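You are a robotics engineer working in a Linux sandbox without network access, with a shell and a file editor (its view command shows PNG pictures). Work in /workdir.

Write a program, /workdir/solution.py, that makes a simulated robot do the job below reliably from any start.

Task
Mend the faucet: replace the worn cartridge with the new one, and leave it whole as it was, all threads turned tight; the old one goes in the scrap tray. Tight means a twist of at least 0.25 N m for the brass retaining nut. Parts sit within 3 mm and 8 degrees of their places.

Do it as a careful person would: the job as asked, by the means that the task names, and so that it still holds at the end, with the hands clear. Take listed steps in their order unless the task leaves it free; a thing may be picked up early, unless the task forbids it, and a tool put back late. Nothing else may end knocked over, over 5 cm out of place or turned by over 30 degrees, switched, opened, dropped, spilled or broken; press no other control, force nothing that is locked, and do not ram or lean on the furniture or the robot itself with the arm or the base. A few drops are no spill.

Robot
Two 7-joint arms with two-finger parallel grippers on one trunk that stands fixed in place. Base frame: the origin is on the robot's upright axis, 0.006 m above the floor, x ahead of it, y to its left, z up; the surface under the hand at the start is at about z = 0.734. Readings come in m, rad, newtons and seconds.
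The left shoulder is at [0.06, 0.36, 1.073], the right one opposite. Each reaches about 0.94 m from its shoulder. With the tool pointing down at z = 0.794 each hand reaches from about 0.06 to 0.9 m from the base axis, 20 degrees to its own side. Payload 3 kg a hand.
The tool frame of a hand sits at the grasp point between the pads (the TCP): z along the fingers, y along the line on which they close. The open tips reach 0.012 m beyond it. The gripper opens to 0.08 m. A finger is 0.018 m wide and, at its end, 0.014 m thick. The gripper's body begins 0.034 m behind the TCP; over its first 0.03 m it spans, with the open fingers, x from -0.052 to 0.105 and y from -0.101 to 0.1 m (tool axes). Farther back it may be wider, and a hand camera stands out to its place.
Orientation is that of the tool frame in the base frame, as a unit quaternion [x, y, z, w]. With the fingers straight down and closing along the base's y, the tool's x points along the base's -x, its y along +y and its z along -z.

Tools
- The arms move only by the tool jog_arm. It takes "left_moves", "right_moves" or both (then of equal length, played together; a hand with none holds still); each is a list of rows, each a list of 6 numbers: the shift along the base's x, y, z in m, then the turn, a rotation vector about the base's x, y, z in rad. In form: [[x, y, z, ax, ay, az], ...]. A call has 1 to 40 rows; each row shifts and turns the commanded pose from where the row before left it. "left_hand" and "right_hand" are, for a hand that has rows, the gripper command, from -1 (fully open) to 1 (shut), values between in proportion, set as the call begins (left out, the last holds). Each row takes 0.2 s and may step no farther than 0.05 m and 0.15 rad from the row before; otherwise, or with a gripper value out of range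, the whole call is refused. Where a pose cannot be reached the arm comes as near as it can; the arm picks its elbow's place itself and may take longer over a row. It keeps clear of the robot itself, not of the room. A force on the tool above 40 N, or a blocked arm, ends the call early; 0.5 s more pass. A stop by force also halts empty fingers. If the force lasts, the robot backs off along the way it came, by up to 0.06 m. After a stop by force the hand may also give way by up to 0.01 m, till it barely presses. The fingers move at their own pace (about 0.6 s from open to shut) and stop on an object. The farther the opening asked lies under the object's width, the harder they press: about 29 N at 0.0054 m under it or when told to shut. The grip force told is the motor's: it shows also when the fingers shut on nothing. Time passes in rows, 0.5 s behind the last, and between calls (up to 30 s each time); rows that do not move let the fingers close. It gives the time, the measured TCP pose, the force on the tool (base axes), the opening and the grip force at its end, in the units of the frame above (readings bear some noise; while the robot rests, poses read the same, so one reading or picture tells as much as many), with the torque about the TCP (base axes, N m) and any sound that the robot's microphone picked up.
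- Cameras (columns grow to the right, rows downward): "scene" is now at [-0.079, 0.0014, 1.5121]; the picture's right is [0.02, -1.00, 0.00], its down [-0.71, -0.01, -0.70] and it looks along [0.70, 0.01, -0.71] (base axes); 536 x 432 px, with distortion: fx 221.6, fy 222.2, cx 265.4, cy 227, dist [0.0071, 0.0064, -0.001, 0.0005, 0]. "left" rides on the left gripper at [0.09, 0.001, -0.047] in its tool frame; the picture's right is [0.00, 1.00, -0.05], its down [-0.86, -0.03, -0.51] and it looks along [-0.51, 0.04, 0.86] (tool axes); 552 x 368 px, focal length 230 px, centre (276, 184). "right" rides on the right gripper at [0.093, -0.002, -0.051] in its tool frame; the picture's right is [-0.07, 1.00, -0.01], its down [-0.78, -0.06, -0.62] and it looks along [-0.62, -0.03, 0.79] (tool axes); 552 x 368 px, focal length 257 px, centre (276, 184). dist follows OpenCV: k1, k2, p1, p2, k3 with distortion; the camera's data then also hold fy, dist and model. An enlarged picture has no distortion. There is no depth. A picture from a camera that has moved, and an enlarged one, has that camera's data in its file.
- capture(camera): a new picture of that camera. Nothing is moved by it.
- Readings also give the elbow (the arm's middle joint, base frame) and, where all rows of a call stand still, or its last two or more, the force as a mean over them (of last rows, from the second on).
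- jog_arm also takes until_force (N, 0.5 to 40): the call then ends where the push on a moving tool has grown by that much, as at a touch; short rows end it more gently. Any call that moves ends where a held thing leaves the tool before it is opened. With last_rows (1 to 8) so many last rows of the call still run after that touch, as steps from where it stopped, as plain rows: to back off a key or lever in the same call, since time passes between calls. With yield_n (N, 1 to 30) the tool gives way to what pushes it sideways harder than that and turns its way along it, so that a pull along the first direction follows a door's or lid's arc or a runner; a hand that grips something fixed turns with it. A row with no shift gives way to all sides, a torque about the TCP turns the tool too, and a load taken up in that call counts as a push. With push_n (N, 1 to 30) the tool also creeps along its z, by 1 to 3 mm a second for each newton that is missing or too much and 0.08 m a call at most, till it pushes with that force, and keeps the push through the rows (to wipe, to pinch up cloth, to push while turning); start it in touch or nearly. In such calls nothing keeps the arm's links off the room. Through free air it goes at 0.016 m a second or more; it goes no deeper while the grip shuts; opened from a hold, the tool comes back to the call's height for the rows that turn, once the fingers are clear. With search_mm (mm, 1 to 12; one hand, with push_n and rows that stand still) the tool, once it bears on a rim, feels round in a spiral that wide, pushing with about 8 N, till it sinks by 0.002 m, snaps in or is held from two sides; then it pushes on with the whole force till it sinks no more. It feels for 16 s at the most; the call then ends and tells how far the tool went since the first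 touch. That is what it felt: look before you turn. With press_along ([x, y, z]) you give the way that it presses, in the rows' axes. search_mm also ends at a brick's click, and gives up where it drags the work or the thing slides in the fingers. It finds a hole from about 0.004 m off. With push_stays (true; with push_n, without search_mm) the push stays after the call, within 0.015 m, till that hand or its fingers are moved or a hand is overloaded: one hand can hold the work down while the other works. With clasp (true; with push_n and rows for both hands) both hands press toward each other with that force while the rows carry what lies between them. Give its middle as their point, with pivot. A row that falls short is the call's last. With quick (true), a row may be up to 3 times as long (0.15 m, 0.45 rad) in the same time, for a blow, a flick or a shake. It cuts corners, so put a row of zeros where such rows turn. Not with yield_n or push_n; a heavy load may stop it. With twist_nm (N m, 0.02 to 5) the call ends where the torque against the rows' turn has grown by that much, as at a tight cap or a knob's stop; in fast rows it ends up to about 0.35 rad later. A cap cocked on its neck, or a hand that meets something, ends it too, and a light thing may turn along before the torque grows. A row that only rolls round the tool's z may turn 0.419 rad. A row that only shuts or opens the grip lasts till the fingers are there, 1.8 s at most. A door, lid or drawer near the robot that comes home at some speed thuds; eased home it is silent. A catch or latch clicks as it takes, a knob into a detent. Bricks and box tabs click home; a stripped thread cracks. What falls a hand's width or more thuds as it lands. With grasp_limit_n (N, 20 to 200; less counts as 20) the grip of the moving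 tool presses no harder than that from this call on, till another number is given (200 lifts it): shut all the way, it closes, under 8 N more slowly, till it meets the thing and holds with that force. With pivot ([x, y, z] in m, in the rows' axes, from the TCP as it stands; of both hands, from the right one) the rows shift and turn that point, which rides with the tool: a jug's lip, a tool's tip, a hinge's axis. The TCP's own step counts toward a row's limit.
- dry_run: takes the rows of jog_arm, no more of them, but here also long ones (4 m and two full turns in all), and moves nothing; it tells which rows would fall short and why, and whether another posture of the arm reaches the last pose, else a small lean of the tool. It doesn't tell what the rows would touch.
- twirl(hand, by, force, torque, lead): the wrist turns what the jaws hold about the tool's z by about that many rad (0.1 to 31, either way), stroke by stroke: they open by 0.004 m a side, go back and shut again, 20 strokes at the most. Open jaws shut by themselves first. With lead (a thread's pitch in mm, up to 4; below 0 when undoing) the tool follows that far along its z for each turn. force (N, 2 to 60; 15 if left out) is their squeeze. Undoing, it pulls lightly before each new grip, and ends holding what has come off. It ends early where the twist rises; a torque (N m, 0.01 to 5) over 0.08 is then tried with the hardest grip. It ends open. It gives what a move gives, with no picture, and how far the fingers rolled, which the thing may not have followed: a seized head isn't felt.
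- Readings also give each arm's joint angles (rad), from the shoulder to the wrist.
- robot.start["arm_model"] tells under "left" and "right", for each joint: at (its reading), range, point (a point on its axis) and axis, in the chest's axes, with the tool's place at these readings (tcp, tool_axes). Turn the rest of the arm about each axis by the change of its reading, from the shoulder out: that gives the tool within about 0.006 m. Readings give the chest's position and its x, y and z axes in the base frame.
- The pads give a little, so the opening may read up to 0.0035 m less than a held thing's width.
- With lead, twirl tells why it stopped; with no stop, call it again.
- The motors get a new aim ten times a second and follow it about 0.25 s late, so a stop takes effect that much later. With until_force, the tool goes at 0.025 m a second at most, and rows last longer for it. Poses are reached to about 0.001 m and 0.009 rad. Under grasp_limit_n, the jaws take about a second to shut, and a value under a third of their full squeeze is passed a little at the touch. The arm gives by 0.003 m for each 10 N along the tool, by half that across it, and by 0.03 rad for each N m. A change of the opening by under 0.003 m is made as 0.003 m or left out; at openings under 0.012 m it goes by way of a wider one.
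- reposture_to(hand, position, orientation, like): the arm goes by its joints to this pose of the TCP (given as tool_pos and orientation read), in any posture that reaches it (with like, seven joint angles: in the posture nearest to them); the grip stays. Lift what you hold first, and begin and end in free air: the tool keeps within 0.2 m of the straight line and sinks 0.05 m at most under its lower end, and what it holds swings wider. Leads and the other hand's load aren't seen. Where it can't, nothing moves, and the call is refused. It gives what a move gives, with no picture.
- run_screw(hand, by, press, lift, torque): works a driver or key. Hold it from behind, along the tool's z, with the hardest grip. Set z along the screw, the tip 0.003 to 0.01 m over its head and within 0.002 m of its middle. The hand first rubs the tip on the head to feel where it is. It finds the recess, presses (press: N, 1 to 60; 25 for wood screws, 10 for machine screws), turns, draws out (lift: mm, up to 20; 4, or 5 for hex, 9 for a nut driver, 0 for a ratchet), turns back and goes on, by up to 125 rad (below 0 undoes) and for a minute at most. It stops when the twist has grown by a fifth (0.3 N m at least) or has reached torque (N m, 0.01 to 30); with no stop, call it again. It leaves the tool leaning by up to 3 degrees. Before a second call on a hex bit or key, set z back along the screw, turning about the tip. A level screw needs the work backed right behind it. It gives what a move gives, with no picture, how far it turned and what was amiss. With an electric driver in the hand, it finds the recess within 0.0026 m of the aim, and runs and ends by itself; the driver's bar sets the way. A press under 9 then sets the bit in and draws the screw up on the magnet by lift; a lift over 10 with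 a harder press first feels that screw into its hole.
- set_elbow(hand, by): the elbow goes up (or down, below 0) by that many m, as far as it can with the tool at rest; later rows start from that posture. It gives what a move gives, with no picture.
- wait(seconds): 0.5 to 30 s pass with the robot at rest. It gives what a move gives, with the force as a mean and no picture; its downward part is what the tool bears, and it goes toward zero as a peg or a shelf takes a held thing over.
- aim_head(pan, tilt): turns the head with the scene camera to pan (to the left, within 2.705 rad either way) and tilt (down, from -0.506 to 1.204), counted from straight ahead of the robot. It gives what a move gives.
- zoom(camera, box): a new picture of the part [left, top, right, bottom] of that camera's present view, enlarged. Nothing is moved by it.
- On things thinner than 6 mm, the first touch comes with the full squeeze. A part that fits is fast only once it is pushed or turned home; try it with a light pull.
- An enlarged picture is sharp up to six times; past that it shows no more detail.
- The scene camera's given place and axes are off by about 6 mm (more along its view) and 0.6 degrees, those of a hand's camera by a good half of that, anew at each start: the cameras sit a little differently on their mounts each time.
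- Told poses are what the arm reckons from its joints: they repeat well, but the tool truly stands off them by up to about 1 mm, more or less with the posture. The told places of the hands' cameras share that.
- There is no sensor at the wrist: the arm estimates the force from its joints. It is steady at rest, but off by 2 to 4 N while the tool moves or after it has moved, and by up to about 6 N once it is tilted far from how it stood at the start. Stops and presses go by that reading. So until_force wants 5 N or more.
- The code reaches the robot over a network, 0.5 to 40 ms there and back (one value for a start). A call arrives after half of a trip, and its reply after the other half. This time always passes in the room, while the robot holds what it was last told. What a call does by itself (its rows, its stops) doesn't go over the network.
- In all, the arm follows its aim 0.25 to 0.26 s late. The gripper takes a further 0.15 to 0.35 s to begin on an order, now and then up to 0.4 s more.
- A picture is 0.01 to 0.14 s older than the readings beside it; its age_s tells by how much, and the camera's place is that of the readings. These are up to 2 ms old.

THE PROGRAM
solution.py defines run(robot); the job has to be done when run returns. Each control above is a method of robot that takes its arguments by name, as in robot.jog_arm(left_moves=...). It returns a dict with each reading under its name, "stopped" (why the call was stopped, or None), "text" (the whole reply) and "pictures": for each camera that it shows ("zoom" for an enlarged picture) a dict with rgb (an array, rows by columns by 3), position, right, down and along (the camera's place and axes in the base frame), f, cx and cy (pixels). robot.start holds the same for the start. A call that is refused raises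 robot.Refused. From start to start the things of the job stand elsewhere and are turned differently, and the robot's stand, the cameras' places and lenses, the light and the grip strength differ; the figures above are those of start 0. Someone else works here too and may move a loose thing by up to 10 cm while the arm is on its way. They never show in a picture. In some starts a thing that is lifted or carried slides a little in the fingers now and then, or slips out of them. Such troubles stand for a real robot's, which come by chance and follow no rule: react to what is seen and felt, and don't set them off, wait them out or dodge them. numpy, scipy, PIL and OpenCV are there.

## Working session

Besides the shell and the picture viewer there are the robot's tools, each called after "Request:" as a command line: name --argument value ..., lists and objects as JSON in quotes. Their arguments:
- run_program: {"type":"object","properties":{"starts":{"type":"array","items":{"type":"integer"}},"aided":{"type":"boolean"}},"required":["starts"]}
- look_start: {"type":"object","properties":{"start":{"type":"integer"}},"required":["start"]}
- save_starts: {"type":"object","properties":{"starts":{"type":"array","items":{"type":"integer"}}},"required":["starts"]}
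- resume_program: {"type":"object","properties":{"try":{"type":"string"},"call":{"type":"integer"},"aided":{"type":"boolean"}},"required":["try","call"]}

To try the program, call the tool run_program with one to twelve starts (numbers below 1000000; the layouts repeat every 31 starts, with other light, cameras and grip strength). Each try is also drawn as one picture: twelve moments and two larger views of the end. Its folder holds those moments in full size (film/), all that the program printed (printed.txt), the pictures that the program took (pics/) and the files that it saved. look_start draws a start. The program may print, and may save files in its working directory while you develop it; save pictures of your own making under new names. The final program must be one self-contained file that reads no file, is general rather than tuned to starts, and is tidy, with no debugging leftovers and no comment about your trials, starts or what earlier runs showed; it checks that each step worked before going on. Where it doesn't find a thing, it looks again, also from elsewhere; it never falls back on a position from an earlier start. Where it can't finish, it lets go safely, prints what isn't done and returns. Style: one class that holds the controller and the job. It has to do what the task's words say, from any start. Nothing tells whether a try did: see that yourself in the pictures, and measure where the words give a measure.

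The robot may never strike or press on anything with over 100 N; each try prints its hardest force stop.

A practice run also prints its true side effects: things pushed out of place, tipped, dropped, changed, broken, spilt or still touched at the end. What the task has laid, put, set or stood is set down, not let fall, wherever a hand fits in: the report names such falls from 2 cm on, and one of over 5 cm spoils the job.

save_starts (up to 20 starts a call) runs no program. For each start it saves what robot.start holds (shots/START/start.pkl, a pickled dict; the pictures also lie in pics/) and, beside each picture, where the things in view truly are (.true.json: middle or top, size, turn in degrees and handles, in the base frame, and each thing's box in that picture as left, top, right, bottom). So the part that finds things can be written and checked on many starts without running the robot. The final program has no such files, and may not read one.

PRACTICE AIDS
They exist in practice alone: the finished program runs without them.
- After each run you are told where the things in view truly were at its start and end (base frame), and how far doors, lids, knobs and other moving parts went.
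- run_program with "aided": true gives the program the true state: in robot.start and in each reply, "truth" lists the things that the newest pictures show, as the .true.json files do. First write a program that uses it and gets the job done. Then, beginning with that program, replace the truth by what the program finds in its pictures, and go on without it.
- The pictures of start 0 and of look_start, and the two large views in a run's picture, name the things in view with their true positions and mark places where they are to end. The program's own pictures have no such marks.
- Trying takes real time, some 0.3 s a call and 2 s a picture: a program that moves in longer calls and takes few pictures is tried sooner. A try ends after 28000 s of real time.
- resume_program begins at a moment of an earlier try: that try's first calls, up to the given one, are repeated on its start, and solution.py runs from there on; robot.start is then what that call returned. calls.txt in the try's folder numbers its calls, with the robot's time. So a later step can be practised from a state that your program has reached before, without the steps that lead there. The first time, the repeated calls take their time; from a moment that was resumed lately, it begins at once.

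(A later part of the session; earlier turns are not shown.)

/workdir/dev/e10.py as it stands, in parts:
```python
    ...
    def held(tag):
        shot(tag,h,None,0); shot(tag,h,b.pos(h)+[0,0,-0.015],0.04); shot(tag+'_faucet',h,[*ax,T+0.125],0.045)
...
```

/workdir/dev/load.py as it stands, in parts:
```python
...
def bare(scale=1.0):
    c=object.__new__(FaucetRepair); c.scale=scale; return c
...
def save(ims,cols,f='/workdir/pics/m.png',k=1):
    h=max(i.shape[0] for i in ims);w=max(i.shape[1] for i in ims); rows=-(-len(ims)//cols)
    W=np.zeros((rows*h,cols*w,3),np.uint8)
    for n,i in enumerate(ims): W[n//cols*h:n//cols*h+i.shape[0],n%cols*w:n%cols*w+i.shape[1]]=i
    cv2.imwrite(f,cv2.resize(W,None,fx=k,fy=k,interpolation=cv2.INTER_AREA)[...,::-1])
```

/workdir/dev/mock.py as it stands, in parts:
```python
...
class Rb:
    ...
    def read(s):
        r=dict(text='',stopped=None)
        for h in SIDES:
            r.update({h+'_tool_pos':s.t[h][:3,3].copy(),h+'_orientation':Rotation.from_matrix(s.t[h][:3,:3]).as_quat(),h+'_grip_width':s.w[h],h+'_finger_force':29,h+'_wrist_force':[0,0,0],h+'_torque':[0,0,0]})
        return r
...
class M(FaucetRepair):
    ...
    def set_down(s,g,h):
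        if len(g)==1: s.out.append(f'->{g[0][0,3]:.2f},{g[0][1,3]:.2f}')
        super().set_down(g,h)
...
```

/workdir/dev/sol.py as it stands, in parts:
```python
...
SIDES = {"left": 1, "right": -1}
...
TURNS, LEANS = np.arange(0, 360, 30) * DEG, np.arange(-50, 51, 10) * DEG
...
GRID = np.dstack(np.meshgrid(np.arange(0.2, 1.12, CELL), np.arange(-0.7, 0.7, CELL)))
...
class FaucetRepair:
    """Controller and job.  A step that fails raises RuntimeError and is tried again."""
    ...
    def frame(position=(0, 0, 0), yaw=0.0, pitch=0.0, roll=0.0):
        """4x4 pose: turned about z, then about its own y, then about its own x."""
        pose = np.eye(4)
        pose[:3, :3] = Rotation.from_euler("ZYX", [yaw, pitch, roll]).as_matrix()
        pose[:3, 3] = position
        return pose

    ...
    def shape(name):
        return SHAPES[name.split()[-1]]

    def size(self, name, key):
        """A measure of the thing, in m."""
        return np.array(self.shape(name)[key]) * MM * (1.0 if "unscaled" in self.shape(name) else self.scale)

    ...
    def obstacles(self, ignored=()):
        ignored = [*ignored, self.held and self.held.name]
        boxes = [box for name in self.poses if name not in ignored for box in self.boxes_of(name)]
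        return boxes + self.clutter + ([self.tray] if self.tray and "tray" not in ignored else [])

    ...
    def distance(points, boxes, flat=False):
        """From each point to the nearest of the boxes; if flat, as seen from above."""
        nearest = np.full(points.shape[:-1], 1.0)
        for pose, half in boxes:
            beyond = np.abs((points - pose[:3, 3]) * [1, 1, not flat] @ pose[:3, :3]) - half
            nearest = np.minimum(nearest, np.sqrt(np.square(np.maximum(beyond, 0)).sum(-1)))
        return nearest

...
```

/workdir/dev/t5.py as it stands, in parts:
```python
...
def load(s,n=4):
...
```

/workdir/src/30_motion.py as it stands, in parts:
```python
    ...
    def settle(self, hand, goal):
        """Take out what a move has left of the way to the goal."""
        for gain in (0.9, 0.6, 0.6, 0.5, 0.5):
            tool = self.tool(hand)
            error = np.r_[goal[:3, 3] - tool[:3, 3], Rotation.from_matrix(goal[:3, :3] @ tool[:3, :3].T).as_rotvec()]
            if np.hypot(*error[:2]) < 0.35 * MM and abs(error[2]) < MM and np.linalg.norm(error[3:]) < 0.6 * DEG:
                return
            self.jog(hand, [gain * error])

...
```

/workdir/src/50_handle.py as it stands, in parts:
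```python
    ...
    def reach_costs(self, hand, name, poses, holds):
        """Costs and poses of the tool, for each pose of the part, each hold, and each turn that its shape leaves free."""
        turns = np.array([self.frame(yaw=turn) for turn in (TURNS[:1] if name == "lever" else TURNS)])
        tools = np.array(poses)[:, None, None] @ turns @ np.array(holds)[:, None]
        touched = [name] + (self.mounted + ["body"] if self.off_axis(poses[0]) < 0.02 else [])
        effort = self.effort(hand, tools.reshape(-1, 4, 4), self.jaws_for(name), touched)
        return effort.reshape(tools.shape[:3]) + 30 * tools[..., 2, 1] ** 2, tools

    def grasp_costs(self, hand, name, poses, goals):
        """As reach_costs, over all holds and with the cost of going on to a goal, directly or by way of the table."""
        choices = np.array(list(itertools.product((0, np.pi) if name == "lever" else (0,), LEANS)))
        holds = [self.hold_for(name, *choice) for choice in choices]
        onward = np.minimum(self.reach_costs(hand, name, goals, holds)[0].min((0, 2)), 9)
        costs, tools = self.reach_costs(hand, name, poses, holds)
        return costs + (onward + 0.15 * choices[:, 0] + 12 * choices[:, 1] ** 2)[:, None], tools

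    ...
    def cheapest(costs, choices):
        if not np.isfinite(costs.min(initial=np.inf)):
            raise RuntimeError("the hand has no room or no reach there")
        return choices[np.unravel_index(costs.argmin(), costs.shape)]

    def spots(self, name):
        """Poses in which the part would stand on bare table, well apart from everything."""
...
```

```bash
cd /workdir && cat src/50_handle.py src/60_job.py
```

```text
    # ------------------------------------------------------------------ choosing grasps

    def hold_for(self, name, turn=0.0, lean=0.0):
        scaled, fixed = self.shape(name)["grip"]
        return self.frame((scaled * self.scale + fixed) * MM * UP, turn, lean) @ DOWN

    def jaws_for(self, name):
        return min(self.size(name, "width") + 0.022, 0.08)

    def reach_costs(self, hand, name, poses, holds):
        """Costs and poses of the tool, for each pose of the part, each hold, and each turn that its shape leaves free."""
        turns = np.array([self.frame(yaw=turn) for turn in (TURNS[:1] if name == "lever" else TURNS)])
        tools = np.array(poses)[:, None, None] @ turns @ np.array(holds)[:, None]
        touched = [name] + (self.mounted + ["body"] if self.off_axis(poses[0]) < 0.02 else [])
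        effort = self.effort(hand, tools.reshape(-1, 4, 4), self.jaws_for(name), touched)
        return effort.reshape(tools.shape[:3]) + 30 * tools[..., 2, 1] ** 2, tools

    def grasp_costs(self, hand, name, poses, goals):
        """As reach_costs, over all holds and with the cost of going on to a goal, directly or by way of the table."""
        choices = np.array(list(itertools.product((0, np.pi) if name == "lever" else (0,), LEANS)))
        holds = [self.hold_for(name, *choice) for choice in choices]
        onward = np.minimum(self.reach_costs(hand, name, goals, holds)[0].min((0, 2)), 9)
        costs, tools = self.reach_costs(hand, name, poses, holds)
        return costs + (onward + 0.15 * choices[:, 0] + 12 * choices[:, 1] ** 2)[:, None], tools

    @staticmethod
    def cheapest(costs, choices):
        if not np.isfinite(costs.min(initial=np.inf)):
            raise RuntimeError("the hand has no room or no reach there")
        return choices[np.unravel_index(costs.argmin(), costs.shape)]

    def spots(self, name):
        """Poses in which the part would stand on bare table, well apart from everything."""
        x, _, radius = self.size(name, "sight")
        points = np.dstack([GRID, np.full(GRID.shape[:2], self.table)])[::10, ::10]
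        free = np.minimum(self.bare[::10, ::10], self.distance(points, self.obstacles(), flat=True)) > radius + 0.035
        free &= np.linalg.norm(points - self.poses["faucet"][:3, 3], axis=2) < 0.42
        return np.array([self.frame(point, turn) @ self.frame((-x, 0, 0)) for point in points[free]
                         for turn in (TURNS[::2] if name == "lever" else TURNS[:1])])

    def scrap_places(self):
        """Poses in which a cartridge would stand in the scrap tray, the middle one first."""
        pose, half = self.tray
        return [self.frame((*self.placed(pose, (half - 0.038) * (x, y, 0))[:2], self.table + TRAY_FLOOR))
                for x, y in itertools.product((0, 1, -1), repeat=2)]

    # ------------------------------------------------------------------ taking and setting down

    def approach(self, hand, name, tool):
        self.travel(hand, self.over(hand, tool, HOVER))
        self.set_jaws(hand, self.jaws_for(name))
        self.lower(hand, tool)

    def grip(self, hand, name):
        self.set_jaws(hand, 0)
        if abs(self.opening(hand) - self.size(name, "width")) > 0.003:
            raise RuntimeError(f"the fingers did not close on the {name}")

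    def clear_of_faucet(self, pose):
        """How far a part has to rise from that pose to be clear of the faucet's head."""
        top = max(self.poses[name][2, 3] + self.size(name, "boxes")[..., 2].max() for name in self.mounted + ["body"])
        return top - pose[2, 3] + 0.025

    def lift(self, hand, name):
        self.held = SimpleNamespace(name=name, hand=hand, width=self.opening(hand),
                                    hold=np.linalg.inv(self.poses[name]) @ self.tool(hand))
        if name in self.mounted:
            self.mounted.remove(name)
        self.rise(hand, self.clear_of_faucet(self.poses[name]) if self.off_axis(self.poses[name]) < 0.02 else 0.04)

    def take(self, name, goals):
        """Take the part from wherever it is, with the hand and the hold that suit the goals best."""
        if name in self.lost:
            self.search(name)
        if name == "nut" and name in self.mounted:
            return self.unscrew()
        hand = min(SIDES, key=lambda hand: self.grasp_costs(hand, name, [self.poses[name]], goals)[0].min()
                   + 0.3 * (hand != self.working))
        self.locate(hand, name)
        self.approach(hand, name, self.cheapest(*self.grasp_costs(hand, name, [self.poses[name]], goals)))
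        self.grip(hand, name)
        return self.lift(hand, name)

    def fetch(self, name, goals):
        """Get the part into a hold that reaches a goal; if need be, it is set down and taken anew."""
        for _ in range(3):
            if not self.held:
                self.take(name, goals)
            if np.isfinite(self.reach_costs(self.held.hand, name, goals, [self.held.hold])[0].min()):
                return
            self.set_aside(goals)
        raise RuntimeError(f"no hand can bring the {name} to its place")

    def carry_over(self, goals, height):
        """Bring the held part that high over the first goal or an easier one; returns the tool's pose for the goal."""
        held = self.held
        costs, tools = self.reach_costs(held.hand, held.name, goals, [held.hold])
        costs[1:] += 0.7
        tool = self.cheapest(costs, tools)
        goal = tool @ np.linalg.inv(held.hold)
        self.travel(held.hand, self.over(held.hand, tool, height))
        self.check_hold()
        costs, tools = self.reach_costs(held.hand, held.name, [goal], [held.hold])
        tool = self.cheapest(costs[..., :1], tools)
        self.glide(held.hand, self.over(held.hand, tool, height), 0.01)
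        return tool

    def let_go(self, hand, name):
        self.relax(hand)
        self.held = None
        self.set_jaws(hand, self.jaws_for(name))

    def set_down(self, goals, height):
        hand, name = self.held.hand, self.held.name
        self.lower(hand, self.shifted(self.carry_over(goals, height), 0.004 * UP))
        if not self.push(hand, LIGHT, 0.014):
            raise RuntimeError(f"the {name} found nothing to stand on")
        self.let_go(hand, name)
        self.rise(hand, 0.05)

    def set_aside(self, goals):
        """Set the held part down on the table where it is easy to bring on to the goals."""
        held = self.held
        spots = self.spots(held.name)
        if not len(spots):
            raise RuntimeError("there is no bare table near the faucet")
        now = self.reach_costs(held.hand, held.name, spots, [held.hold])[0].min((1, 2))
        later = np.min([self.grasp_costs(hand, held.name, spots, goals)[0] for hand in SIDES], (0, 2, 3))
        edge = 10 * np.maximum(0.45 - spots[:, 0, 3], 0)
        self.set_down([self.cheapest(now + later + edge + 5 * self.off_axis(spots), spots)], 0.035)

    # ------------------------------------------------------------------ the nut

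    def strokes(self, hand, way):
        """Grip the nut by its flats again and again; each time, tell how far the wrist can turn it that way."""
        for count in range(10):
            nut = self.poses["nut"] = self.frame(self.poses["nut"][:3, 3], self.heading(self.poses["nut"][:3, 0]))
            costs, tools = (part[0, 0] for part in self.reach_costs(hand, "nut", [nut], [self.hold_for("nut")]))
            order = np.argsort(way * self.posture(hand, tools).turn)
            runs = [list(run) for able, run in itertools.groupby(order, lambda index: costs[index] < 9) if able]
            run = max(runs, key=len, default=[])[:10]
            if len(run) < 3:
                raise RuntimeError("the hand has no room to turn the nut")
            if count:
                self.glide(hand, tools[run[0]])
                self.settle(hand, tools[run[0]])
            else:
                self.approach(hand, "nut", tools[run[0]])
            self.grip(hand, "nut")
            yield (len(run) - 1) * 30 * DEG
            self.let_go(hand, "nut")

    def turn_nut(self, hand, angle, step, **options):
        """Turn the gripped nut, following its thread; returns how far it went."""
        before = self.tool(hand)
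        self.nudge(hand, PITCH * angle / (2 * np.pi) * UP, angle, int(abs(angle) / step) + 1, **options)
        after = self.tool(hand)
        turned = angle / 2 + self.wrapped(self.heading(after[:3, 0]) - self.heading(before[:3, 0]) - angle / 2)
        self.poses["nut"] = self.poses["nut"] @ self.frame((after[2, 3] - before[2, 3]) * UP, turned)
        return turned

    def unscrew(self):
        """Undo the nut and lift it off.  Pressing down keeps the faucet from turning while the nut is tight."""
        hand = self.nearest_hand(self.middle("nut"))
        self.locate(hand, "nut")
        for count, stroke in enumerate(self.strokes(hand, 1)):
            if count == 0:
                self.push(hand, 3 * LIGHT, 0.002)
                stroke -= self.turn_nut(hand, 15 * DEG, 2.5 * DEG)
                self.relax(hand)
            self.turn_nut(hand, stroke, 8 * DEG)
            height = self.tool(hand)[2, 3]
            self.nudge(hand, 0.004 * UP, rows=2)
            risen = self.tool(hand)[2, 3] - height
            if risen > 0.0028:
                self.poses["nut"] = self.shifted(self.poses["nut"], risen * UP)
                return self.lift(hand, "nut")
            self.nudge(hand, -0.004 * UP)
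        raise RuntimeError("the nut did not come off its thread")

    def tighten(self):
        """Screw the nut down until it is tight."""
        hand = self.nearest_hand(self.middle("nut"))
        if hand != self.working or self.failures:
            self.locate(hand, "nut")
        for stroke in self.strokes(hand, -1):
            self.push(hand, LIGHT, 0.004)
            for _ in range(8):
                stroke += self.turn_nut(hand, -min(stroke, 140 * DEG), 4 * DEG, twist_nm=0.3)
                if (self.readings["stopped"] or self.twist(hand) > 0.3) and self.draw_tight(hand):
                    self.let_go(hand, "nut")
                    return self.rise(hand, HOVER)
                if stroke < 3 * DEG:
                    break
        raise RuntimeError("the nut did not get tight")

    def draw_tight(self, hand):
        """Turn on by single degrees, pressing the faucet down; returns whether the twist shows a tight nut."""
        self.push(hand, 3 * LIGHT, 0.002)
        twists = []
        for _ in range(10):
            self.turn_nut(hand, -DEG, 2 * DEG)
            twists.append(self.twist(hand))
            if min(twists[-2:]) > TIGHT and len(twists) > 1:
                return True
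        return np.mean(twists[-4:]) > 0.8 * TIGHT

    # ------------------------------------------------------------------ putting parts on

    def height_over_seat(self, name):
        return self.poses[name][2, 3] - self.seat(name)[2, 3]

    def put_on(self):
        """Bring the held part down onto the faucet and, but for the nut, press it home."""
        hand, name = self.held.hand, self.held.name
        self.locate_faucet(hand)
        entry, resists = self.size(name, "entry"), self.size(name, "resists")
        tool = self.carry_over([self.seat(name)], self.clear_of_faucet(self.seat(name)))
        self.lower(hand, self.shifted(tool, (entry + 0.003) * UP))
        self.push(hand, LIGHT, entry + 0.006)
        if self.height_over_seat(name) > resists + 0.002:
            self.relax(hand)
            self.jog(hand, np.zeros((3, 6)), push_n=8, search_mm=4, press_along=[0, 0, -1])
            self.push(hand, LIGHT, entry)
        if self.height_over_seat(name) > resists + 0.004:
            raise RuntimeError(f"the {name} does not go onto the faucet")
        if name != "nut" and "snap" not in self.sounds:
            self.push(hand, FIRM, self.height_over_seat(name) + 0.004)
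        self.let_go(hand, name)
        self.rise(hand, HOVER)
        if "tips" in self.shape(name) and "snap" not in self.sounds:
            self.press_home(hand, name)

    def press_home(self, hand, name):
        """Press on the top of a part with the fingertips."""
        opening, top = self.size(name, "tips")
        holds = [self.frame((top + 0.012) * UP, turn) @ DOWN for turn in TURNS]
        tool = self.cheapest(*self.reach_costs(hand, name, [self.seat(name)], holds))
        self.travel(hand, self.over(hand, tool, 0.05))
        self.set_jaws(hand, opening)
        self.lower(hand, self.shifted(tool, 0.008 * UP))
        self.push(hand, FIRM, 0.012)
        self.relax(hand)
        self.rise(hand, 0.05)

    def check_seated(self, name, play=0.002):
        self.locate(self.working, name)
        pose, seat = self.poses[name], self.seat(name)
        turn = self.wrapped(self.heading(pose[:3, 0]) - self.heading(seat[:3, 0])) * (name == "lever")
        if self.height_over_seat(name) > play or self.off_axis(pose) > 0.004 or max(self.tilt(pose), abs(turn)) > 5 * DEG:
            raise RuntimeError(f"the {name} does not sit in its place")

    # ------------------------------------------------------------------ the job

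    def prepare(self):
        views = self.survey()
        self.calibrate()
        for view in views:
            self.correct(view, self.mounts[view.hand])
        self.read_table(views)

    def take_off(self, name):
        if not self.held:
            self.take(name, [self.seat(name)])
        self.set_aside([self.seat(name)])

    def in_tray(self, name):
        pose, half = self.tray
        return np.all(np.abs(self.placed(np.linalg.inv(pose), self.middle(name))) < half + (-0.012, -0.012, 0.03))

    def scrap(self, name):
        if name in self.lost:
            self.search(name)
        if self.held or not self.in_tray(name):
            self.fetch(name, self.scrap_places())
            self.locate_tray(self.held.hand)
            self.set_down(self.scrap_places(), 0.06)
        self.locate(self.working, name)
        self.locate_tray(self.working)
        if not self.in_tray(name):
            raise RuntimeError(f"the {name} is not in the scrap tray")

    def install(self, name):
        if name not in self.mounted:
            self.fetch(name, [self.seat(name)])
            self.put_on()
            self.check_seated(name, 0.008 if name == "nut" else 0.002)
            self.mounted.append(name)
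        if name == "nut":
            self.tighten()
            self.check_seated(name)

    def withdraw(self):
        if self.held:
            self.set_aside([self.seat(self.held.name)])
        if self.working:
            self.park(self.working)

    def recover(self):
        """Free the working hand and lift it clear."""
        hand = self.working
        if hand and self.tool(hand)[2, 3] < self.table + 0.23:
            self.relax(hand)
            if not self.held and self.opening(hand) > 0.003:
                self.set_jaws(hand, min(self.opening(hand) + 0.016, 0.08))
            self.rise(hand, HOVER)

    def attempt(self, step):
        """Do a step, again and again if it fails; returns whether it got done."""
        for self.failures in range(ATTEMPTS):
            try:
                if self.failures:
                    self.recover()
                step()
                return True
            except RuntimeError as trouble:
                print(f"Trouble: {trouble}.")
        return False

    def run(self):
        steps = [("find the things", self.prepare)]
        steps += [(f"take off the {name}", partial(self.take_off, name)) for name in ("lever", "dome", "nut")]
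        steps += [("scrap the worn cartridge", partial(self.scrap, "worn cartridge"))]
        steps += [(f"fit the {name}", partial(self.install, name)) for name in ("new cartridge", "nut", "dome", "lever")]
        while steps and self.attempt(steps[0][1]):
            steps.pop(0)
        if steps:
            self.attempt(self.recover)
        self.attempt(self.withdraw)
        print(f"Not done: {', '.join(title for title, _ in steps)}." if steps else "The faucet is mended.")


def run(robot):
    FaucetRepair(robot).run()
```

```bash
cd /workdir && cat mk.sh lg.sh cl.sh dev/wrap.py dev/full.py dev/mock.py dev/replay.py
```

```text
#!/bin/sh
cd /workdir
if [ "$1" = dev ]; then shift; cat src/[0-9]*.py dev/wrap.py dev/full.py "$@" > solution.py; else cat src/[0-9]*.py > solution.py; fi
python -c "import ast;ast.parse(open('solution.py').read())"; python -m pyflakes solution.py 2>/dev/null; wc -l solution.py
#!/bin/sh
# summary of a run's log: fits are folded into the result lines
python - "$@" <<'PY'
import sys,re
fits=[]
for l in open(f'/workdir/runs/{sys.argv[1]}/log.txt'):
    l=l.rstrip()
    if l.startswith('  #'):
        if 'stopped' in l or 'heard' in l or 'reach' in l: print('   ',l.split()[0],l.split()[1],re.findall(r"(stopped[^;']*|heard[^']*|[^']*reach[^']*)",l))
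        continue
    if l.startswith('    fit'): fits.append(l.split()[1]); continue
    if l.startswith('>') and l.split()[1] in ('locate','locate_faucet','check_hold','lift','push','adjust','read_table','locate_tray','take','set_down','put_on'): continue
    l=re.sub(r'np.float64\(([^)]*)\)',r'\1',l).replace('array','').replace("'",'').replace(', ',',')
    print(re.sub(' +',' ',l)[:330 if 'adjust' in l or 'read_t' in l else 190],' '.join(fits)); fits=[]
PY
#!/bin/sh
# calls a..b of a run
python - "$@" <<'PY'
import sys,re
for l in open(f'/workdir/runs/{sys.argv[1]}/log.txt'):
    if l.startswith('  #') and int(sys.argv[2])<=int(l.split()[0][1:])<=int(sys.argv[3]):
        l=re.sub(r'"(left|right) joints allow[^"]*"','',l.strip()).replace(', ',',').replace('jog_arm ','').replace('[]','').replace('0.0,0.0,0.0]','0]')
        print(re.sub(' +',' ',l)[:230])
PY

import pickle, traceback, time
def wrapped_run(robot, job):
    """dev: logs every call to log.txt, keeps pictures and truth, pads the output"""
    np.set_printoptions(precision=4,suppress=True,linewidth=220)
    c=FaucetRepair(robot); c.truth={}; c.kept=[]; c.n=0; log=open('log.txt','w'); c.logf=log
    def note(*a): print(*a,file=log,flush=True)
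    c.note=note
    for t in robot.start.get('truth') or []:
        if 'centre' in t: c.truth[t['name']]=t
    class R:
        Refused=robot.Refused; start=robot.start
        def __getattr__(s,control):
            def f(**k):
                c.n+=1
                r=getattr(robot,control)(**k)
                for t in r.get('truth') or []:
                    if 'centre' in t: c.truth[t['name']]=t
                h=k.get('hand') or k.get('camera') or ('left' if 'left_moves' in k else 'right' if 'right_moves' in k else c.working or 'left')
                if 'time_s' in r:
                    rows=k.get(h+'_moves'); o={a:b for a,b in k.items() if not a.endswith('_moves')}
                    extra=[l for l in r['text'].split('\n') if l and not l.startswith(('left_','right_','chest','head ','time_s'))]
                    note(f"  #{c.n} {r['time_s']} {control} {h[0]}",(len(rows),np.round(np.sum(rows,0)*[1e3,1e3,1e3,57.3,57.3,57.3],1).tolist()) if rows else '',o or '','->',r[h+'_tool_pos'],'F',r[h+'_wrist_force'],'M',r[h+'_torque'],'w',r[h+'_grip_width'],r[h+'_finger_force'],'q7',r[h+'_joint angles'][6],extra or '')
                else: note(f"  #{c.n} {control}",k)
                return r
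            return f
    c.robot=R()
    try: job(c)
    except BaseException: note(traceback.format_exc()); print('CRASH',traceback.format_exc()[-600:])
    note('cpu',time.process_time())
    pickle.dump((c.truth,c.kept),open('kept.pkl','wb'))
    print('\n'*3000)

def pose_s(c,p):
    e=Rotation.from_matrix(p[:3,:3]).as_euler('ZYX',degrees=True)
    return f"{np.round(p[:3,3]*1e3,1).tolist()} ypr {np.round(e,1).tolist()}"
TN={'lever':'faucet lever','dome':'dome cover','nut':'retaining nut'}
def trace(c):
    import builtins, warnings; warnings.simplefilter('ignore')
    globals()['print']=lambda *a,**k:(builtins.print(*a,**k), 'file' in k or not str(a[0]).strip() or c.note('!!',*a))
    def wrap(n,after=None):
        f=getattr(c,n)
        def g(*a,**k):
            c.note('>',n,[x for x in a if isinstance(x,(str,float,int))],c.readings['time_s']); t=time.process_time()
            r=f(*a,**k)
            if after: c.note('<',n,after(r,*a),f'cpu {time.process_time()-t:.1f}')
            return r
        setattr(c,n,g)
    def tr(name):
        t=[v for k,v in c.truth.items() if name in k]
        return (t[0]['centre'],t[0]['yaw'],t[0]['tilt'],t[0]['foot_top_z']) if t else ''
    for n in 'take_off scrap install withdraw recover take set_aside set_down put_on press_home unscrew tighten draw_tight'.split(): wrap(n)
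    wrap('locate',lambda r,h,n:(n,pose_s(c,c.poses[n]),'over seat',round(c.height_over_seat(n)*1e3,1),round(float(c.off_axis(c.poses[n]))*1e3,1),tr(n)))
    wrap('search',lambda r,n:(n,pose_s(c,c.poses[n]),tr(n)))
    wrap('locate_faucet',lambda r,h:(pose_s(c,c.poses['faucet']),tr('kitchen')))
    wrap('locate_tray',lambda r,h:(pose_s(c,c.tray[0]),c.tray[1],tr('scrap')))
    wrap('check_hold',lambda r:(c.held.name,pose_s(c,np.linalg.inv(c.held.hold@DOWN))))
    wrap('lift',lambda r,h,n:(n,pose_s(c,np.linalg.inv(c.held.hold@DOWN)),c.held.width,round(float(c.size(n,'width')),4)))
    wrap('push',lambda r,h,*a:(r,c.strain*1e3,c.force(h),c.sounds,c.held and round(c.height_over_seat(c.held.name)*1e3,1),c.held and round((c.poses[c.held.name][2,3]-c.table)*1e3,1)))
    wrap('read_table',lambda r,v:(r,{k:pose_s(c,c.poses[k]) for k in ('faucet','leaflet','new cartridge') if k in c.poses},c.tray and (pose_s(c,c.tray[0]),c.tray[1])))
    wrap('adjust',lambda r,s:({h:np.round(np.array(m)*1e3,2).tolist() for h,m in r.items()},{h:np.round(m*1e3,1).tolist() for h,m in c.mounts.items()},c.scale,pose_s(c,c.poses['faucet'])))
    of=c.fit
    def fit(*a,**k):
        r=of(*a,**k); c.note('    fit',round(r[1],2),pose_s(c,r[0])); return r
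    c.fit=fit
    for n in ('zoom','capture'):
        def mk(n,f):
            def g(hand,*a):
                v=f(hand,*a)
                c.kept.append(dict(n=c.n,kind=n,hand=hand,args=a,picture=v.picture,clear=np.packbits(v.clear),tool=c.tool(hand),mount=c.mounts[hand].copy(),scale=c.scale,table=c.table,
                    poses=dict(c.poses),mounted=list(c.mounted),held=c.held and dict(vars(c.held)),truth=dict(c.truth),opening=c.opening(hand),by=traceback.extract_stack()[-2].name))
                return v
            return g
        setattr(c,n,mk(n,getattr(c,n)))
def job(c):
    trace(c); tweak(c); c.run()
def tweak(c): pass
def run(robot): wrapped_run(robot,job)
import sys,pickle,copy,time; sys.path.insert(0,'/workdir/dev')
from load import *
from multiprocessing import Pool
W=pickle.load(open('/workdir/dev/worlds.pkl','rb'))
class Rb:
    class Refused(Exception): pass
    def __init__(s):
        s.t={h:FaucetRepair.frame((0.45,0.52*SIDES[h],1.16))@DOWN for h in SIDES}; s.w={h:0.08 for h in SIDES}; s.c=None; s.time=0; s.start=s.read(); s.span=0
    def read(s):
        r=dict(text='',stopped=None)
        for h in SIDES:
            r.update({h+'_tool_pos':s.t[h][:3,3].copy(),h+'_orientation':Rotation.from_matrix(s.t[h][:3,:3]).as_quat(),h+'_grip_width':s.w[h],h+'_finger_force':29,h+'_wrist_force':[0,0,0],h+'_torque':[0,0,0]})
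        return r
    def jog_arm(s,**k):
        h='left' if 'left_moves' in k else 'right'
        assert 1<=len(k[h+'_moves'])<=40
        for row in np.array(k[h+'_moves']):
            assert np.linalg.norm(row[:3])<=0.05 and np.linalg.norm(row[3:])<=0.15,row
            t=s.t[h]; t0=s.c.posture(h,t[None]).turn[0]; t[:3,3]+=row[:3]; t[:3,:3]=Rotation.from_rotvec(row[3:]).as_matrix()@t[:3,:3]
            a=s.c.posture(h,t[None]); s.span=max(s.span,a.span[0])
            if a.span[0]>0.719 or abs(a.turn[0])>2.89 or abs(a.turn[0]-t0)>1 or a.bend[0]>0.985: s.c.out.append(f'LIMIT {a.span[0]:.3f} {a.turn[0]:.2f} {a.bend[0]:.2f}')
        s.time+=0.5+0.2*len(k[h+'_moves'])
        if h+'_hand' in k: s.w[h]=0.04*(1-k[h+'_hand'])
        return s.read()
class M(FaucetRepair):
    def prepare(s): pass
    def raise_elbow(s,h): pass
    def locate(s,h,n):
        for _ in s.close_up(h,n): s.far=max(s.far,np.linalg.norm(s.tool(h)[:3,3]-s.middle(n)))
    def locate_faucet(s,h): s.locate(h,'body')
    def capture(s,*a): pass
    def find_tray(s,v): return True
    def check_hold(s): pass
    def check_seated(s,n,p=0): s.locate(s.working,n)
    def grip(s,h,n):
        s.robot.w[h]=float(s.size(n,'width')); s.readings.update(s.robot.read())
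    def lift(s,h,n):
        s.out.append(f"{n.split()[0]}:{h[0]}{s.tilt(s.tool(h)@DOWN)/DEG:.0f}"); super().lift(h,n)
    def push(s,h,f,d):
        if s.held:
            n=s.held.name; s.nudge(h,-UP*(s.height_over_seat(n) if s.off_axis(s.poses[n])<0.01 else 0.004)); s.sounds=['snap']
        return True
    def set_down(s,g,h):
        if len(g)==1: s.out.append(f'->{g[0][0,3]:.2f},{g[0][1,3]:.2f}')
        super().set_down(g,h)
    def unscrew(s):
        h=s.nearest_hand(s.middle('nut')); s.locate(h,'nut')
        for k,st in enumerate(s.strokes(h,1)):
            s.turn_nut(h,st,8*DEG)
            if k: s.out.append(f'stroke {st/DEG:.0f}'); return s.lift(h,'nut')
    def tighten(s): pass
def one(arg):
    L,seed=arg; r=Rb(); c=M(r); r.c=c; c.out=[]; c.far=0; c.working=None
    for k,v in copy.deepcopy(W[L]).items(): setattr(c,k,v)
    if seed:
        g=np.random.default_rng(seed*100+L)
        for _ in range(100):
            what=['new cartridge','tray'][seed%2]; a=g.uniform(0,7); d=g.uniform(0.05,0.1)*np.array([np.cos(a),np.sin(a),0])
            p=c.shifted(c.tray[0] if what=='tray' else c.poses[what],d)
            if c.distance(p[:3,3],c.obstacles([what]),flat=True)>(0.08 if what=='tray' else 0.03): break
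        if what=='tray': c.tray=(p,c.tray[1])
        else: c.poses[what]=p
        c.out.append(f'{what[:4]}@{p[0,3]:.2f},{p[1,3]:.2f}')
    sol.print=lambda x:c.out.append(x) if x not in c.out else None
    t=time.process_time(); c.run()
    return f"{L}/{seed} "+' '.join(c.out).replace('The faucet is mended.','OK')[:330]+f" t{r.time:.0f} cpu{time.process_time()-t:.0f} span{r.span:.3f} far{c.far:.2f}"
if __name__=='__main__':
    seeds=[int(a) for a in sys.argv[1].split(',')]; Ls=[int(a) for a in sys.argv[2:]] or range(16)
    for o in Pool(2).imap(one,[(L,s) for s in seeds for L in Ls]): print(o)
import sys,pickle; sys.path.insert(0,'/workdir/dev')
from load import *
class Rb: start={}
def kept(run): return pickle.load(open(f'/workdir/runs/{run}/kept.pkl','rb'))[1]
def state(k):
    c=FaucetRepair(Rb); c.scale=k['scale']; c.table=k['table']; c.poses=dict(k['poses']); c.mounted=list(k['mounted']); c.calibrated=True
    c.held=k['held'] and SimpleNamespace(**k['held']); h=k['hand']; t=k['tool']; c.mounts[h]=k['mount']; c.working=h
    c.readings.update({h+'_tool_pos':t[:3,3],h+'_orientation':Rotation.from_matrix(t[:3,:3]).as_quat(),h+'_grip_width':k['opening']})
    return c
def view(c,k,mount=None):
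    v=c.view_of(k['hand'],k['picture']); c.correct(v,k['mount'] if mount is None else mount)
    v.clear=np.unpackbits(k['clear'])[:v.clear.size].reshape(v.clear.shape); return v
```

```bash
cd /workdir && cat dev/t6.py dev/load.py; python - <<'E'
import pickle
W=pickle.load(open('dev/worlds.pkl','rb'))
print(type(W), W[0].keys())
import json,glob
print(glob.glob('shots/0/*'), glob.glob('shots/0/pics/*'))
for t in json.load(open(glob.glob('shots/0/pics/*scene*.true.json')[0])): print(t)
E
```

```text
from replay import *
ims=[]
for run in sys.argv[1:]:
    K=kept(run); c=state(K[21]); mounts={k['hand']:k['mount'] for k in K}
    views=[view(c,k,mounts[k['hand']]) for k in K[:4]]
    c.map_table(views); c.map_table(views)
    pts=np.dstack([GRID,np.full(GRID.shape[:2],c.table)])
    for v in views:
        px=np.clip(c.project(v,pts),-10,5000); ims.append((c.sample(v.rgb,px)*v.clear[c.cells(v,px)][...,None]).transpose(1,0,2)[::-1,::-1])
    b=np.dstack([np.clip(c.bare*2500,0,255).astype(np.uint8)]*3); b[c.distance(pts,c.obstacles(),flat=True)==0]=(200,0,0)
    ims.append(b.transpose(1,0,2)[::-1,::-1])
save(ims,5)
import glob,sys,types,numpy as np,cv2
src=''.join(open(f).read() for f in sorted(glob.glob('/workdir/src/[0-9]*.py')))
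open('/workdir/dev/sol.py','w').write(src)
import sol
from sol import *
np.set_printoptions(precision=4,suppress=True,linewidth=200)
def bare(scale=1.0):
    c=object.__new__(FaucetRepair); c.scale=scale; return c
def draw(c,v,model,pose,z=1,col=(0,255,0),im=None):
    if im is None: im=cv2.resize(v.rgb,None,fx=z,fy=z,interpolation=cv2.INTER_CUBIC).copy()
    for u in c.drawn(v,model,pose)[1]:
        if np.abs(u).max()<5000: cv2.circle(im,(int(round((u[0]+.5)*z-.5)),int(round((u[1]+.5)*z-.5))),1,col,-1)
    return im
def save(ims,cols,f='/workdir/pics/m.png',k=1):
    h=max(i.shape[0] for i in ims);w=max(i.shape[1] for i in ims); rows=-(-len(ims)//cols)
    W=np.zeros((rows*h,cols*w,3),np.uint8)
    for n,i in enumerate(ims): W[n//cols*h:n//cols*h+i.shape[0],n%cols*w:n%cols*w+i.shape[1]]=i
    cv2.imwrite(f,cv2.resize(W,None,fx=k,fy=k,interpolation=cv2.INTER_AREA)[...,::-1])
<class 'list'> dict_keys(['table', 'scale', 'poses', 'tray', 'clutter', 'bare'])
['shots/0/start.pkl', 'shots/0/pics'] ['shots/0/pics/000_scene.png', 'shots/0/pics/000_left.json', 'shots/0/pics/000_left.png', 'shots/0/pics/000_scene.json', 'shots/0/pics/000_scene.true.json', 'shots/0/pics/000_right.true.json', 'shots/0/pics/000_right.png', 'shots/0/pics/000_left.true.json', 'shots/0/pics/000_right.json']
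time_s
things
```

```bash
cd /workdir && python - <<'E'
import sys; sys.path.insert(0,'dev')
from load import *
import pickle,json
for t in json.load(open('shots/0/pics/000_scene.true.json'))['things']: print(t)
W=pickle.load(open('dev/worlds.pkl','rb'))
class Rb: start={}
ims=[]
for L in range(16):
    c=FaucetRepair(Rb)
    for k,v in W[L].items(): setattr(c,k,v)
    pts=np.dstack([GRID,np.full(GRID.shape[:2],c.table)])
    b=np.dstack([np.clip(c.bare*4000,0,255).astype(np.uint8)]*3); b[c.distance(pts,c.obstacles(),flat=True)==0]=(200,0,0)
    b[(np.abs(GRID[...,0]*10-np.round(GRID[...,0]*10))<0.015)|(np.abs(GRID[...,1]*10-np.round(GRID[...,1]*10))<0.015)]=(0,120,255)
    ims.append(np.pad(b.transpose(1,0,2)[::-1,::-1],((3,3),(3,3),(0,0))))
save(ims,4)
E
```

```text
{'name': 'kitchen faucet', 'centre': [0.631, 0.008, 0.794], 'size': [0.251, 0.181, 0.119], 'yaw': -92.0, 'tilt': 0, 'foot_top_z': [0.734, 0.853], 'box': [237, 218, 294, 245]}
{'name': 'new cartridge', 'centre': [0.692, -0.226, 0.777], 'size': [0.037, 0.037, 0.077], 'yaw': -162.0, 'tilt': 0, 'foot_top_z': [0.738, 0.815], 'box': [312, 214, 321, 229]}
{'name': 'dome cover', 'centre': [0.647, -0.014, 0.854], 'size': [0.056, 0.056, 0.042], 'yaw': -92.0, 'tilt': 0, 'foot_top_z': [0.833, 0.875], 'box': [265, 208, 279, 221]}
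{'name': 'faucet lever', 'centre': [0.629, 0.017, 0.895], 'size': [0.095, 0.075, 0.027], 'yaw': -92.0, 'tilt': 0, 'foot_top_z': [0.882, 0.909], 'box': [253, 201, 277, 213]}
{'name': 'scrap tray', 'top': [0.623, 0.239, 0.738], 'size': [0.133, 0.092], 'yaw': -80.0}
{'name': 'scrap tray', 'centre': [0.623, 0.239, 0.752], 'size': [0.146, 0.103, 0.035], 'yaw': -80.0, 'tilt': 0, 'foot_top_z': [0.734, 0.769], 'box': [200, 221, 233, 244]}
{'name': 'red bumper box', 'centre': [0.512, -0.374, 0.746], 'size': [0.066, 0.043, 0.024], 'yaw': -72.0, 'tilt': 0, 'foot_top_z': [0.734, 0.758], 'box': [345, 248, 366, 263]}
```

View /workdir/pics/m.png

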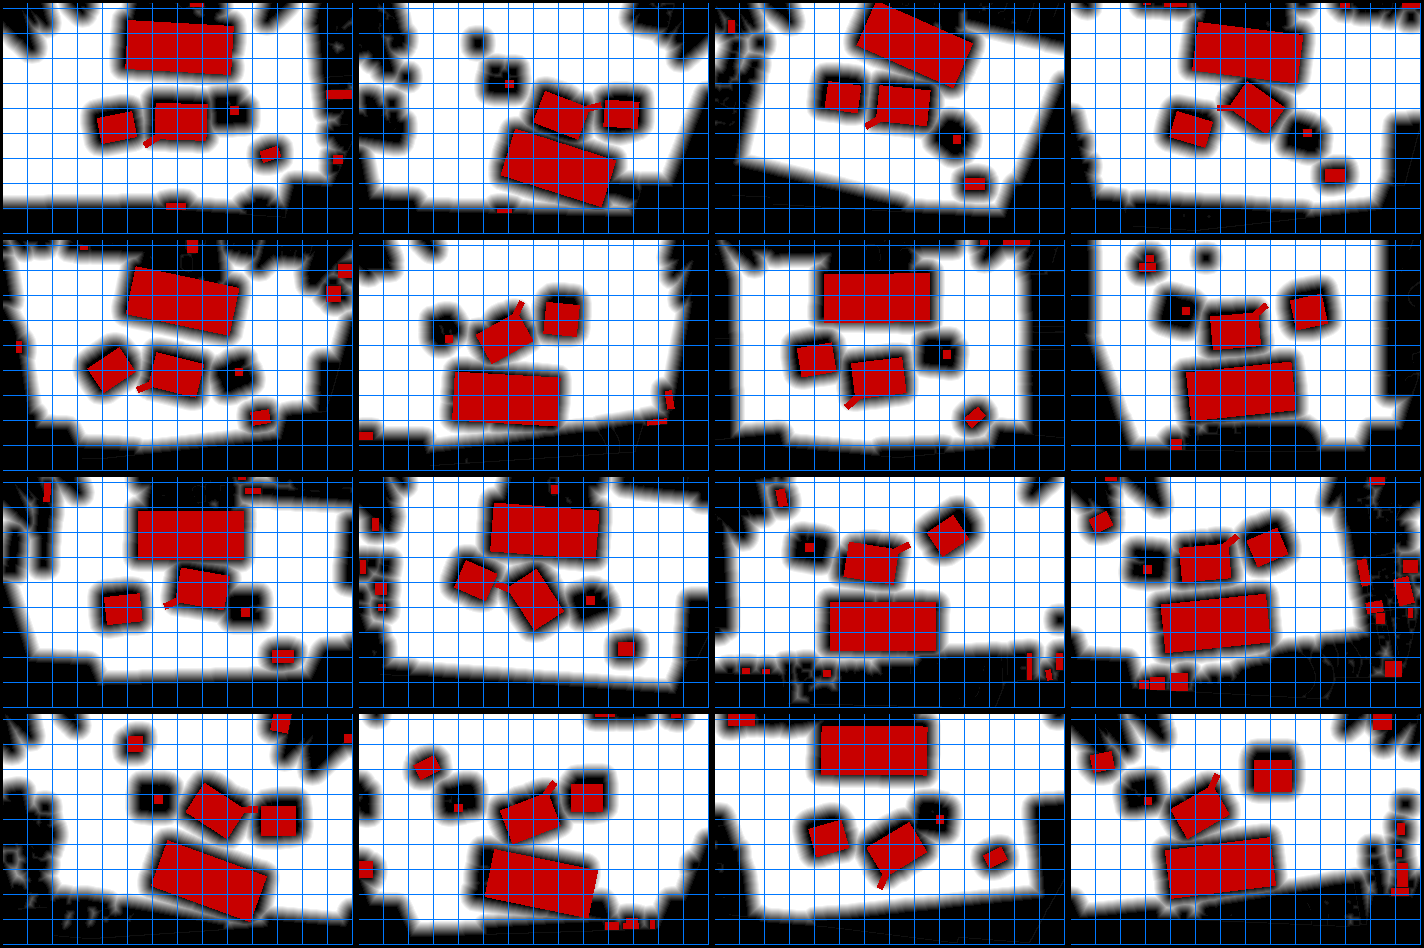

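```bash
cd /workdir && python - <<'E'
import re
p='src/50_handle.py'; s=open(p).read()
a=s.index('    def spots(self, name):'); b=s.index('    def scrap_places')
s=s[:a]+'''    def spots(self, name):
        """Poses in which the part would stand on bare table, with costs for being cramped, far off or near the edge."""
        x, _, radius = self.size(name, "sight")
        points = np.dstack([GRID, np.full(GRID.shape[:2], self.table)])[::7, ::7]
        gap = np.minimum(self.bare[::7, ::7], self.distance(points, self.obstacles(), flat=True)) - radius
        away = np.linalg.norm(points - self.poses["faucet"][:3, 3], axis=2)
        costs = 5 * away + (np.maximum(0.045 - gap, 0) / 0.02) ** 2 + 30 * np.maximum(0.47 - points[..., 0], 0)
        free = (gap > 0.012) & (away < 0.52)
        turns = TURNS[::2] if name == "lever" else TURNS[:1]
        poses = [self.frame(point, turn) @ self.frame((-x, 0, 0)) for point in points[free] for turn in turns]
        return np.repeat(costs[free], len(turns)), np.array(poses)

'''+s[b:]
a=s.index('        spots = self.spots(held.name)'); b=s.index('    # ------------------------------------------------------------------ the nut')
s=s[:a]+'''        costs, spots = self.spots(held.name)
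        if not len(spots):
            raise RuntimeError("there is no bare table near the faucet")
        costs += self.reach_costs(held.hand, held.name, spots, [held.hold])[0].min((1, 2))
        best = np.argsort(costs)[:80]
        later = np.min([self.grasp_costs(hand, held.name, spots[best], goals)[0] for hand in SIDES], (0, 2, 3))
        self.set_down([self.cheapest(costs[best] + later, spots[best])], 0.035)

'''+s[b:]
open(p,'w').write(s)
E
time OMP_NUM_THREADS=1 python dev/mock.py 0
```

```text
0/0 lever:r0 ->0.46,-0.00 dome:r0 ->0.48,-0.11 stroke 270 nut:r0 ->0.56,-0.20 worn:l0 new:r0 nut:r0 dome:r0 lever:r0 OK t248 cpu2 span0.680 far0.17
1/0 lever:l0 ->0.69,0.25 dome:l0 ->0.82,0.25 stroke 270 nut:r0 ->0.82,-0.28 worn:r0 new:l10 nut:r0 dome:l0 lever:l0 OK t262 cpu2 span0.698 far0.17
2/0 lever:r0 ->0.52,-0.08 dome:r0 ->0.48,0.03 stroke 270 nut:r0 ->0.70,-0.34 worn:l0 new:r0 nut:r0 dome:r0 lever:r0 OK t249 cpu2 span0.692 far0.17
3/0 lever:r0 ->0.52,-0.03 dome:r0 ->0.73,-0.25 stroke 270 nut:r0 ->0.51,-0.11 worn:r0 new:r0 nut:r0 dome:r0 lever:r0 OK t236 cpu2 span0.699 far0.16
4/0 lever:r0 ->0.75,-0.34 dome:r0 ->0.48,-0.14 stroke 270 nut:l0 ->0.73,0.14 worn:l0 new:r0 nut:l0 dome:l0 lever:r0 OK t261 cpu2 span0.654 far0.17
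5/0 lever:l0 ->0.60,0.47 dome:l0 ->0.82,0.25 stroke 270 nut:l0 ->0.73,0.48 worn:r10 new:l0 nut:l0 dome:l0 lever:l0 OK t253 cpu2 span0.703 far0.17
6/0 lever:r0 ->0.55,-0.20 dome:r0 ->0.48,0.28 stroke 270 nut:l0 ->0.70,0.14 worn:l0 new:r0 nut:l0 dome:r0 lever:r0 OK t263 cpu2 span0.695 far0.17
7/0 lever:l0 ->0.69,0.31 dome:l0 ->0.73,0.39 stroke 270 nut:l0 ->0.70,0.20 worn:r10 new:l10 nut:l0 dome:l0 lever:l0 OK t252 cpu2 span0.699 far0.17
8/0 lever:r0 ->0.49,-0.08 dome:r0 ->0.73,-0.34 stroke 270 nut:r0 ->0.48,0.06 worn:r0 new:r0 nut:r0 dome:r0 lever:r0 OK t241 cpu2 span0.700 far0.17
9/0 lever:r0 ->0.49,0.11 dome:r0 ->0.48,-0.11 stroke 270 nut:r0 ->0.73,-0.14 worn:l0 new:r0 nut:r0 dome:r0 lever:r0 OK t248 cpu2 span0.687 far0.17
10/0 lever:l0 ->0.69,0.36 dome:l0 ->0.76,0.45 stroke 270 nut:l0 ->0.73,0.25 worn:r20 new:l0 nut:l0 dome:l0 lever:l0 OK t253 cpu2 span0.697 far0.17
11/0 lever:l0 ->0.60,0.50 dome:l0 ->0.79,0.53 stroke 270 nut:l0 ->0.68,0.56 worn:r40 new:l0 nut:l0 dome:l0 lever:l0 OK t251 cpu2 span0.709 far0.17
12/0 lever:r0 ->0.54,-0.50 dome:r0 ->0.59,-0.28 stroke 270 nut:r0 ->0.56,-0.39 worn:r0 new:l20 nut:r0 dome:r0 lever:r0 OK t257 cpu2 span0.696 far0.17
13/0 lever:l0 ->0.60,0.34 dome:l0 ->0.68,0.20 stroke 270 nut:l0 ->0.82,0.17 worn:r0 new:l0 nut:l0 dome:l0 lever:l0 OK t248 cpu2 span0.697 far0.17
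14/0 lever:r0 ->0.55,-0.22 dome:r0 ->0.48,0.17 stroke 270 nut:r0 ->0.70,0.06 worn:l0 new:r0 nut:r0 dome:r0 lever:r0 OK t263 cpu2 span0.697 far0.17
15/0 lever:l0 ->0.63,0.42 dome:l0 ->0.70,0.53 stroke 270 nut:l0 ->0.59,0.50 worn:r20 new:l0 nut:l0 dome:l0 lever:l0 OK t255 cpu2 span0.709 far0.17
real	0m16.937s
user	0m31.621s
sys	0m0.682s
```

```bash
cd /workdir && time OMP_NUM_THREADS=1 python dev/mock.py 1,2,3,4 > /tmp/mock.txt; grep -c ' OK ' /tmp/mock.txt; grep -E 'Trouble|LIMIT|Not done|[lr][3-5]0' /tmp/mock.txt | cut -c1-330
```

```text
64
10/1 tray@0.96,-0.22 lever:l0 ->0.69,0.36 dome:l0 ->0.76,0.45 stroke 270 nut:l0 ->0.73,0.25 worn:r40 new:l0 nut:l0 dome:l0 lever:l0 OK t252 cpu2 span0.706 far0.17
11/2 new @0.68,0.39 lever:l0 ->0.60,0.53 dome:l0 ->0.79,0.53 stroke 270 nut:l0 ->0.70,0.59 worn:r40 new:l0 nut:l0 dome:l0 lever:l0 OK t251 cpu2 span0.709 far0.17
11/3 tray@0.82,-0.17 lever:l0 ->0.60,0.50 dome:l0 ->0.79,0.53 stroke 270 nut:l0 ->0.68,0.56 worn:r40 new:l0 nut:l0 dome:l0 lever:l0 OK t251 cpu2 span0.709 far0.17
15/3 tray@0.94,-0.18 lever:l0 ->0.63,0.42 dome:l0 ->0.70,0.53 stroke 270 nut:l0 ->0.59,0.50 worn:r30 new:l0 nut:l0 dome:l0 lever:l0 OK t256 cpu2 span0.702 far0.17
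11/4 new @0.82,0.46 lever:l0 ->0.60,0.50 dome:l0 ->0.73,0.53 stroke 270 nut:l0 ->0.65,0.62 worn:r40 new:l0 nut:l0 dome:l0 lever:l0 OK t252 cpu2 span0.709 far0.17
real	1m6.130s
user	2m7.175s
sys	0m2.442s
```

```bash
cd /workdir && sed -i 's/np.hypot(\*error\[:2\]) < 0.35 \* MM/np.hypot(*error[:2]) < 0.4 * MM/' src/30_motion.py && ./mk.sh dev
```

```text
1404 solution.py
```

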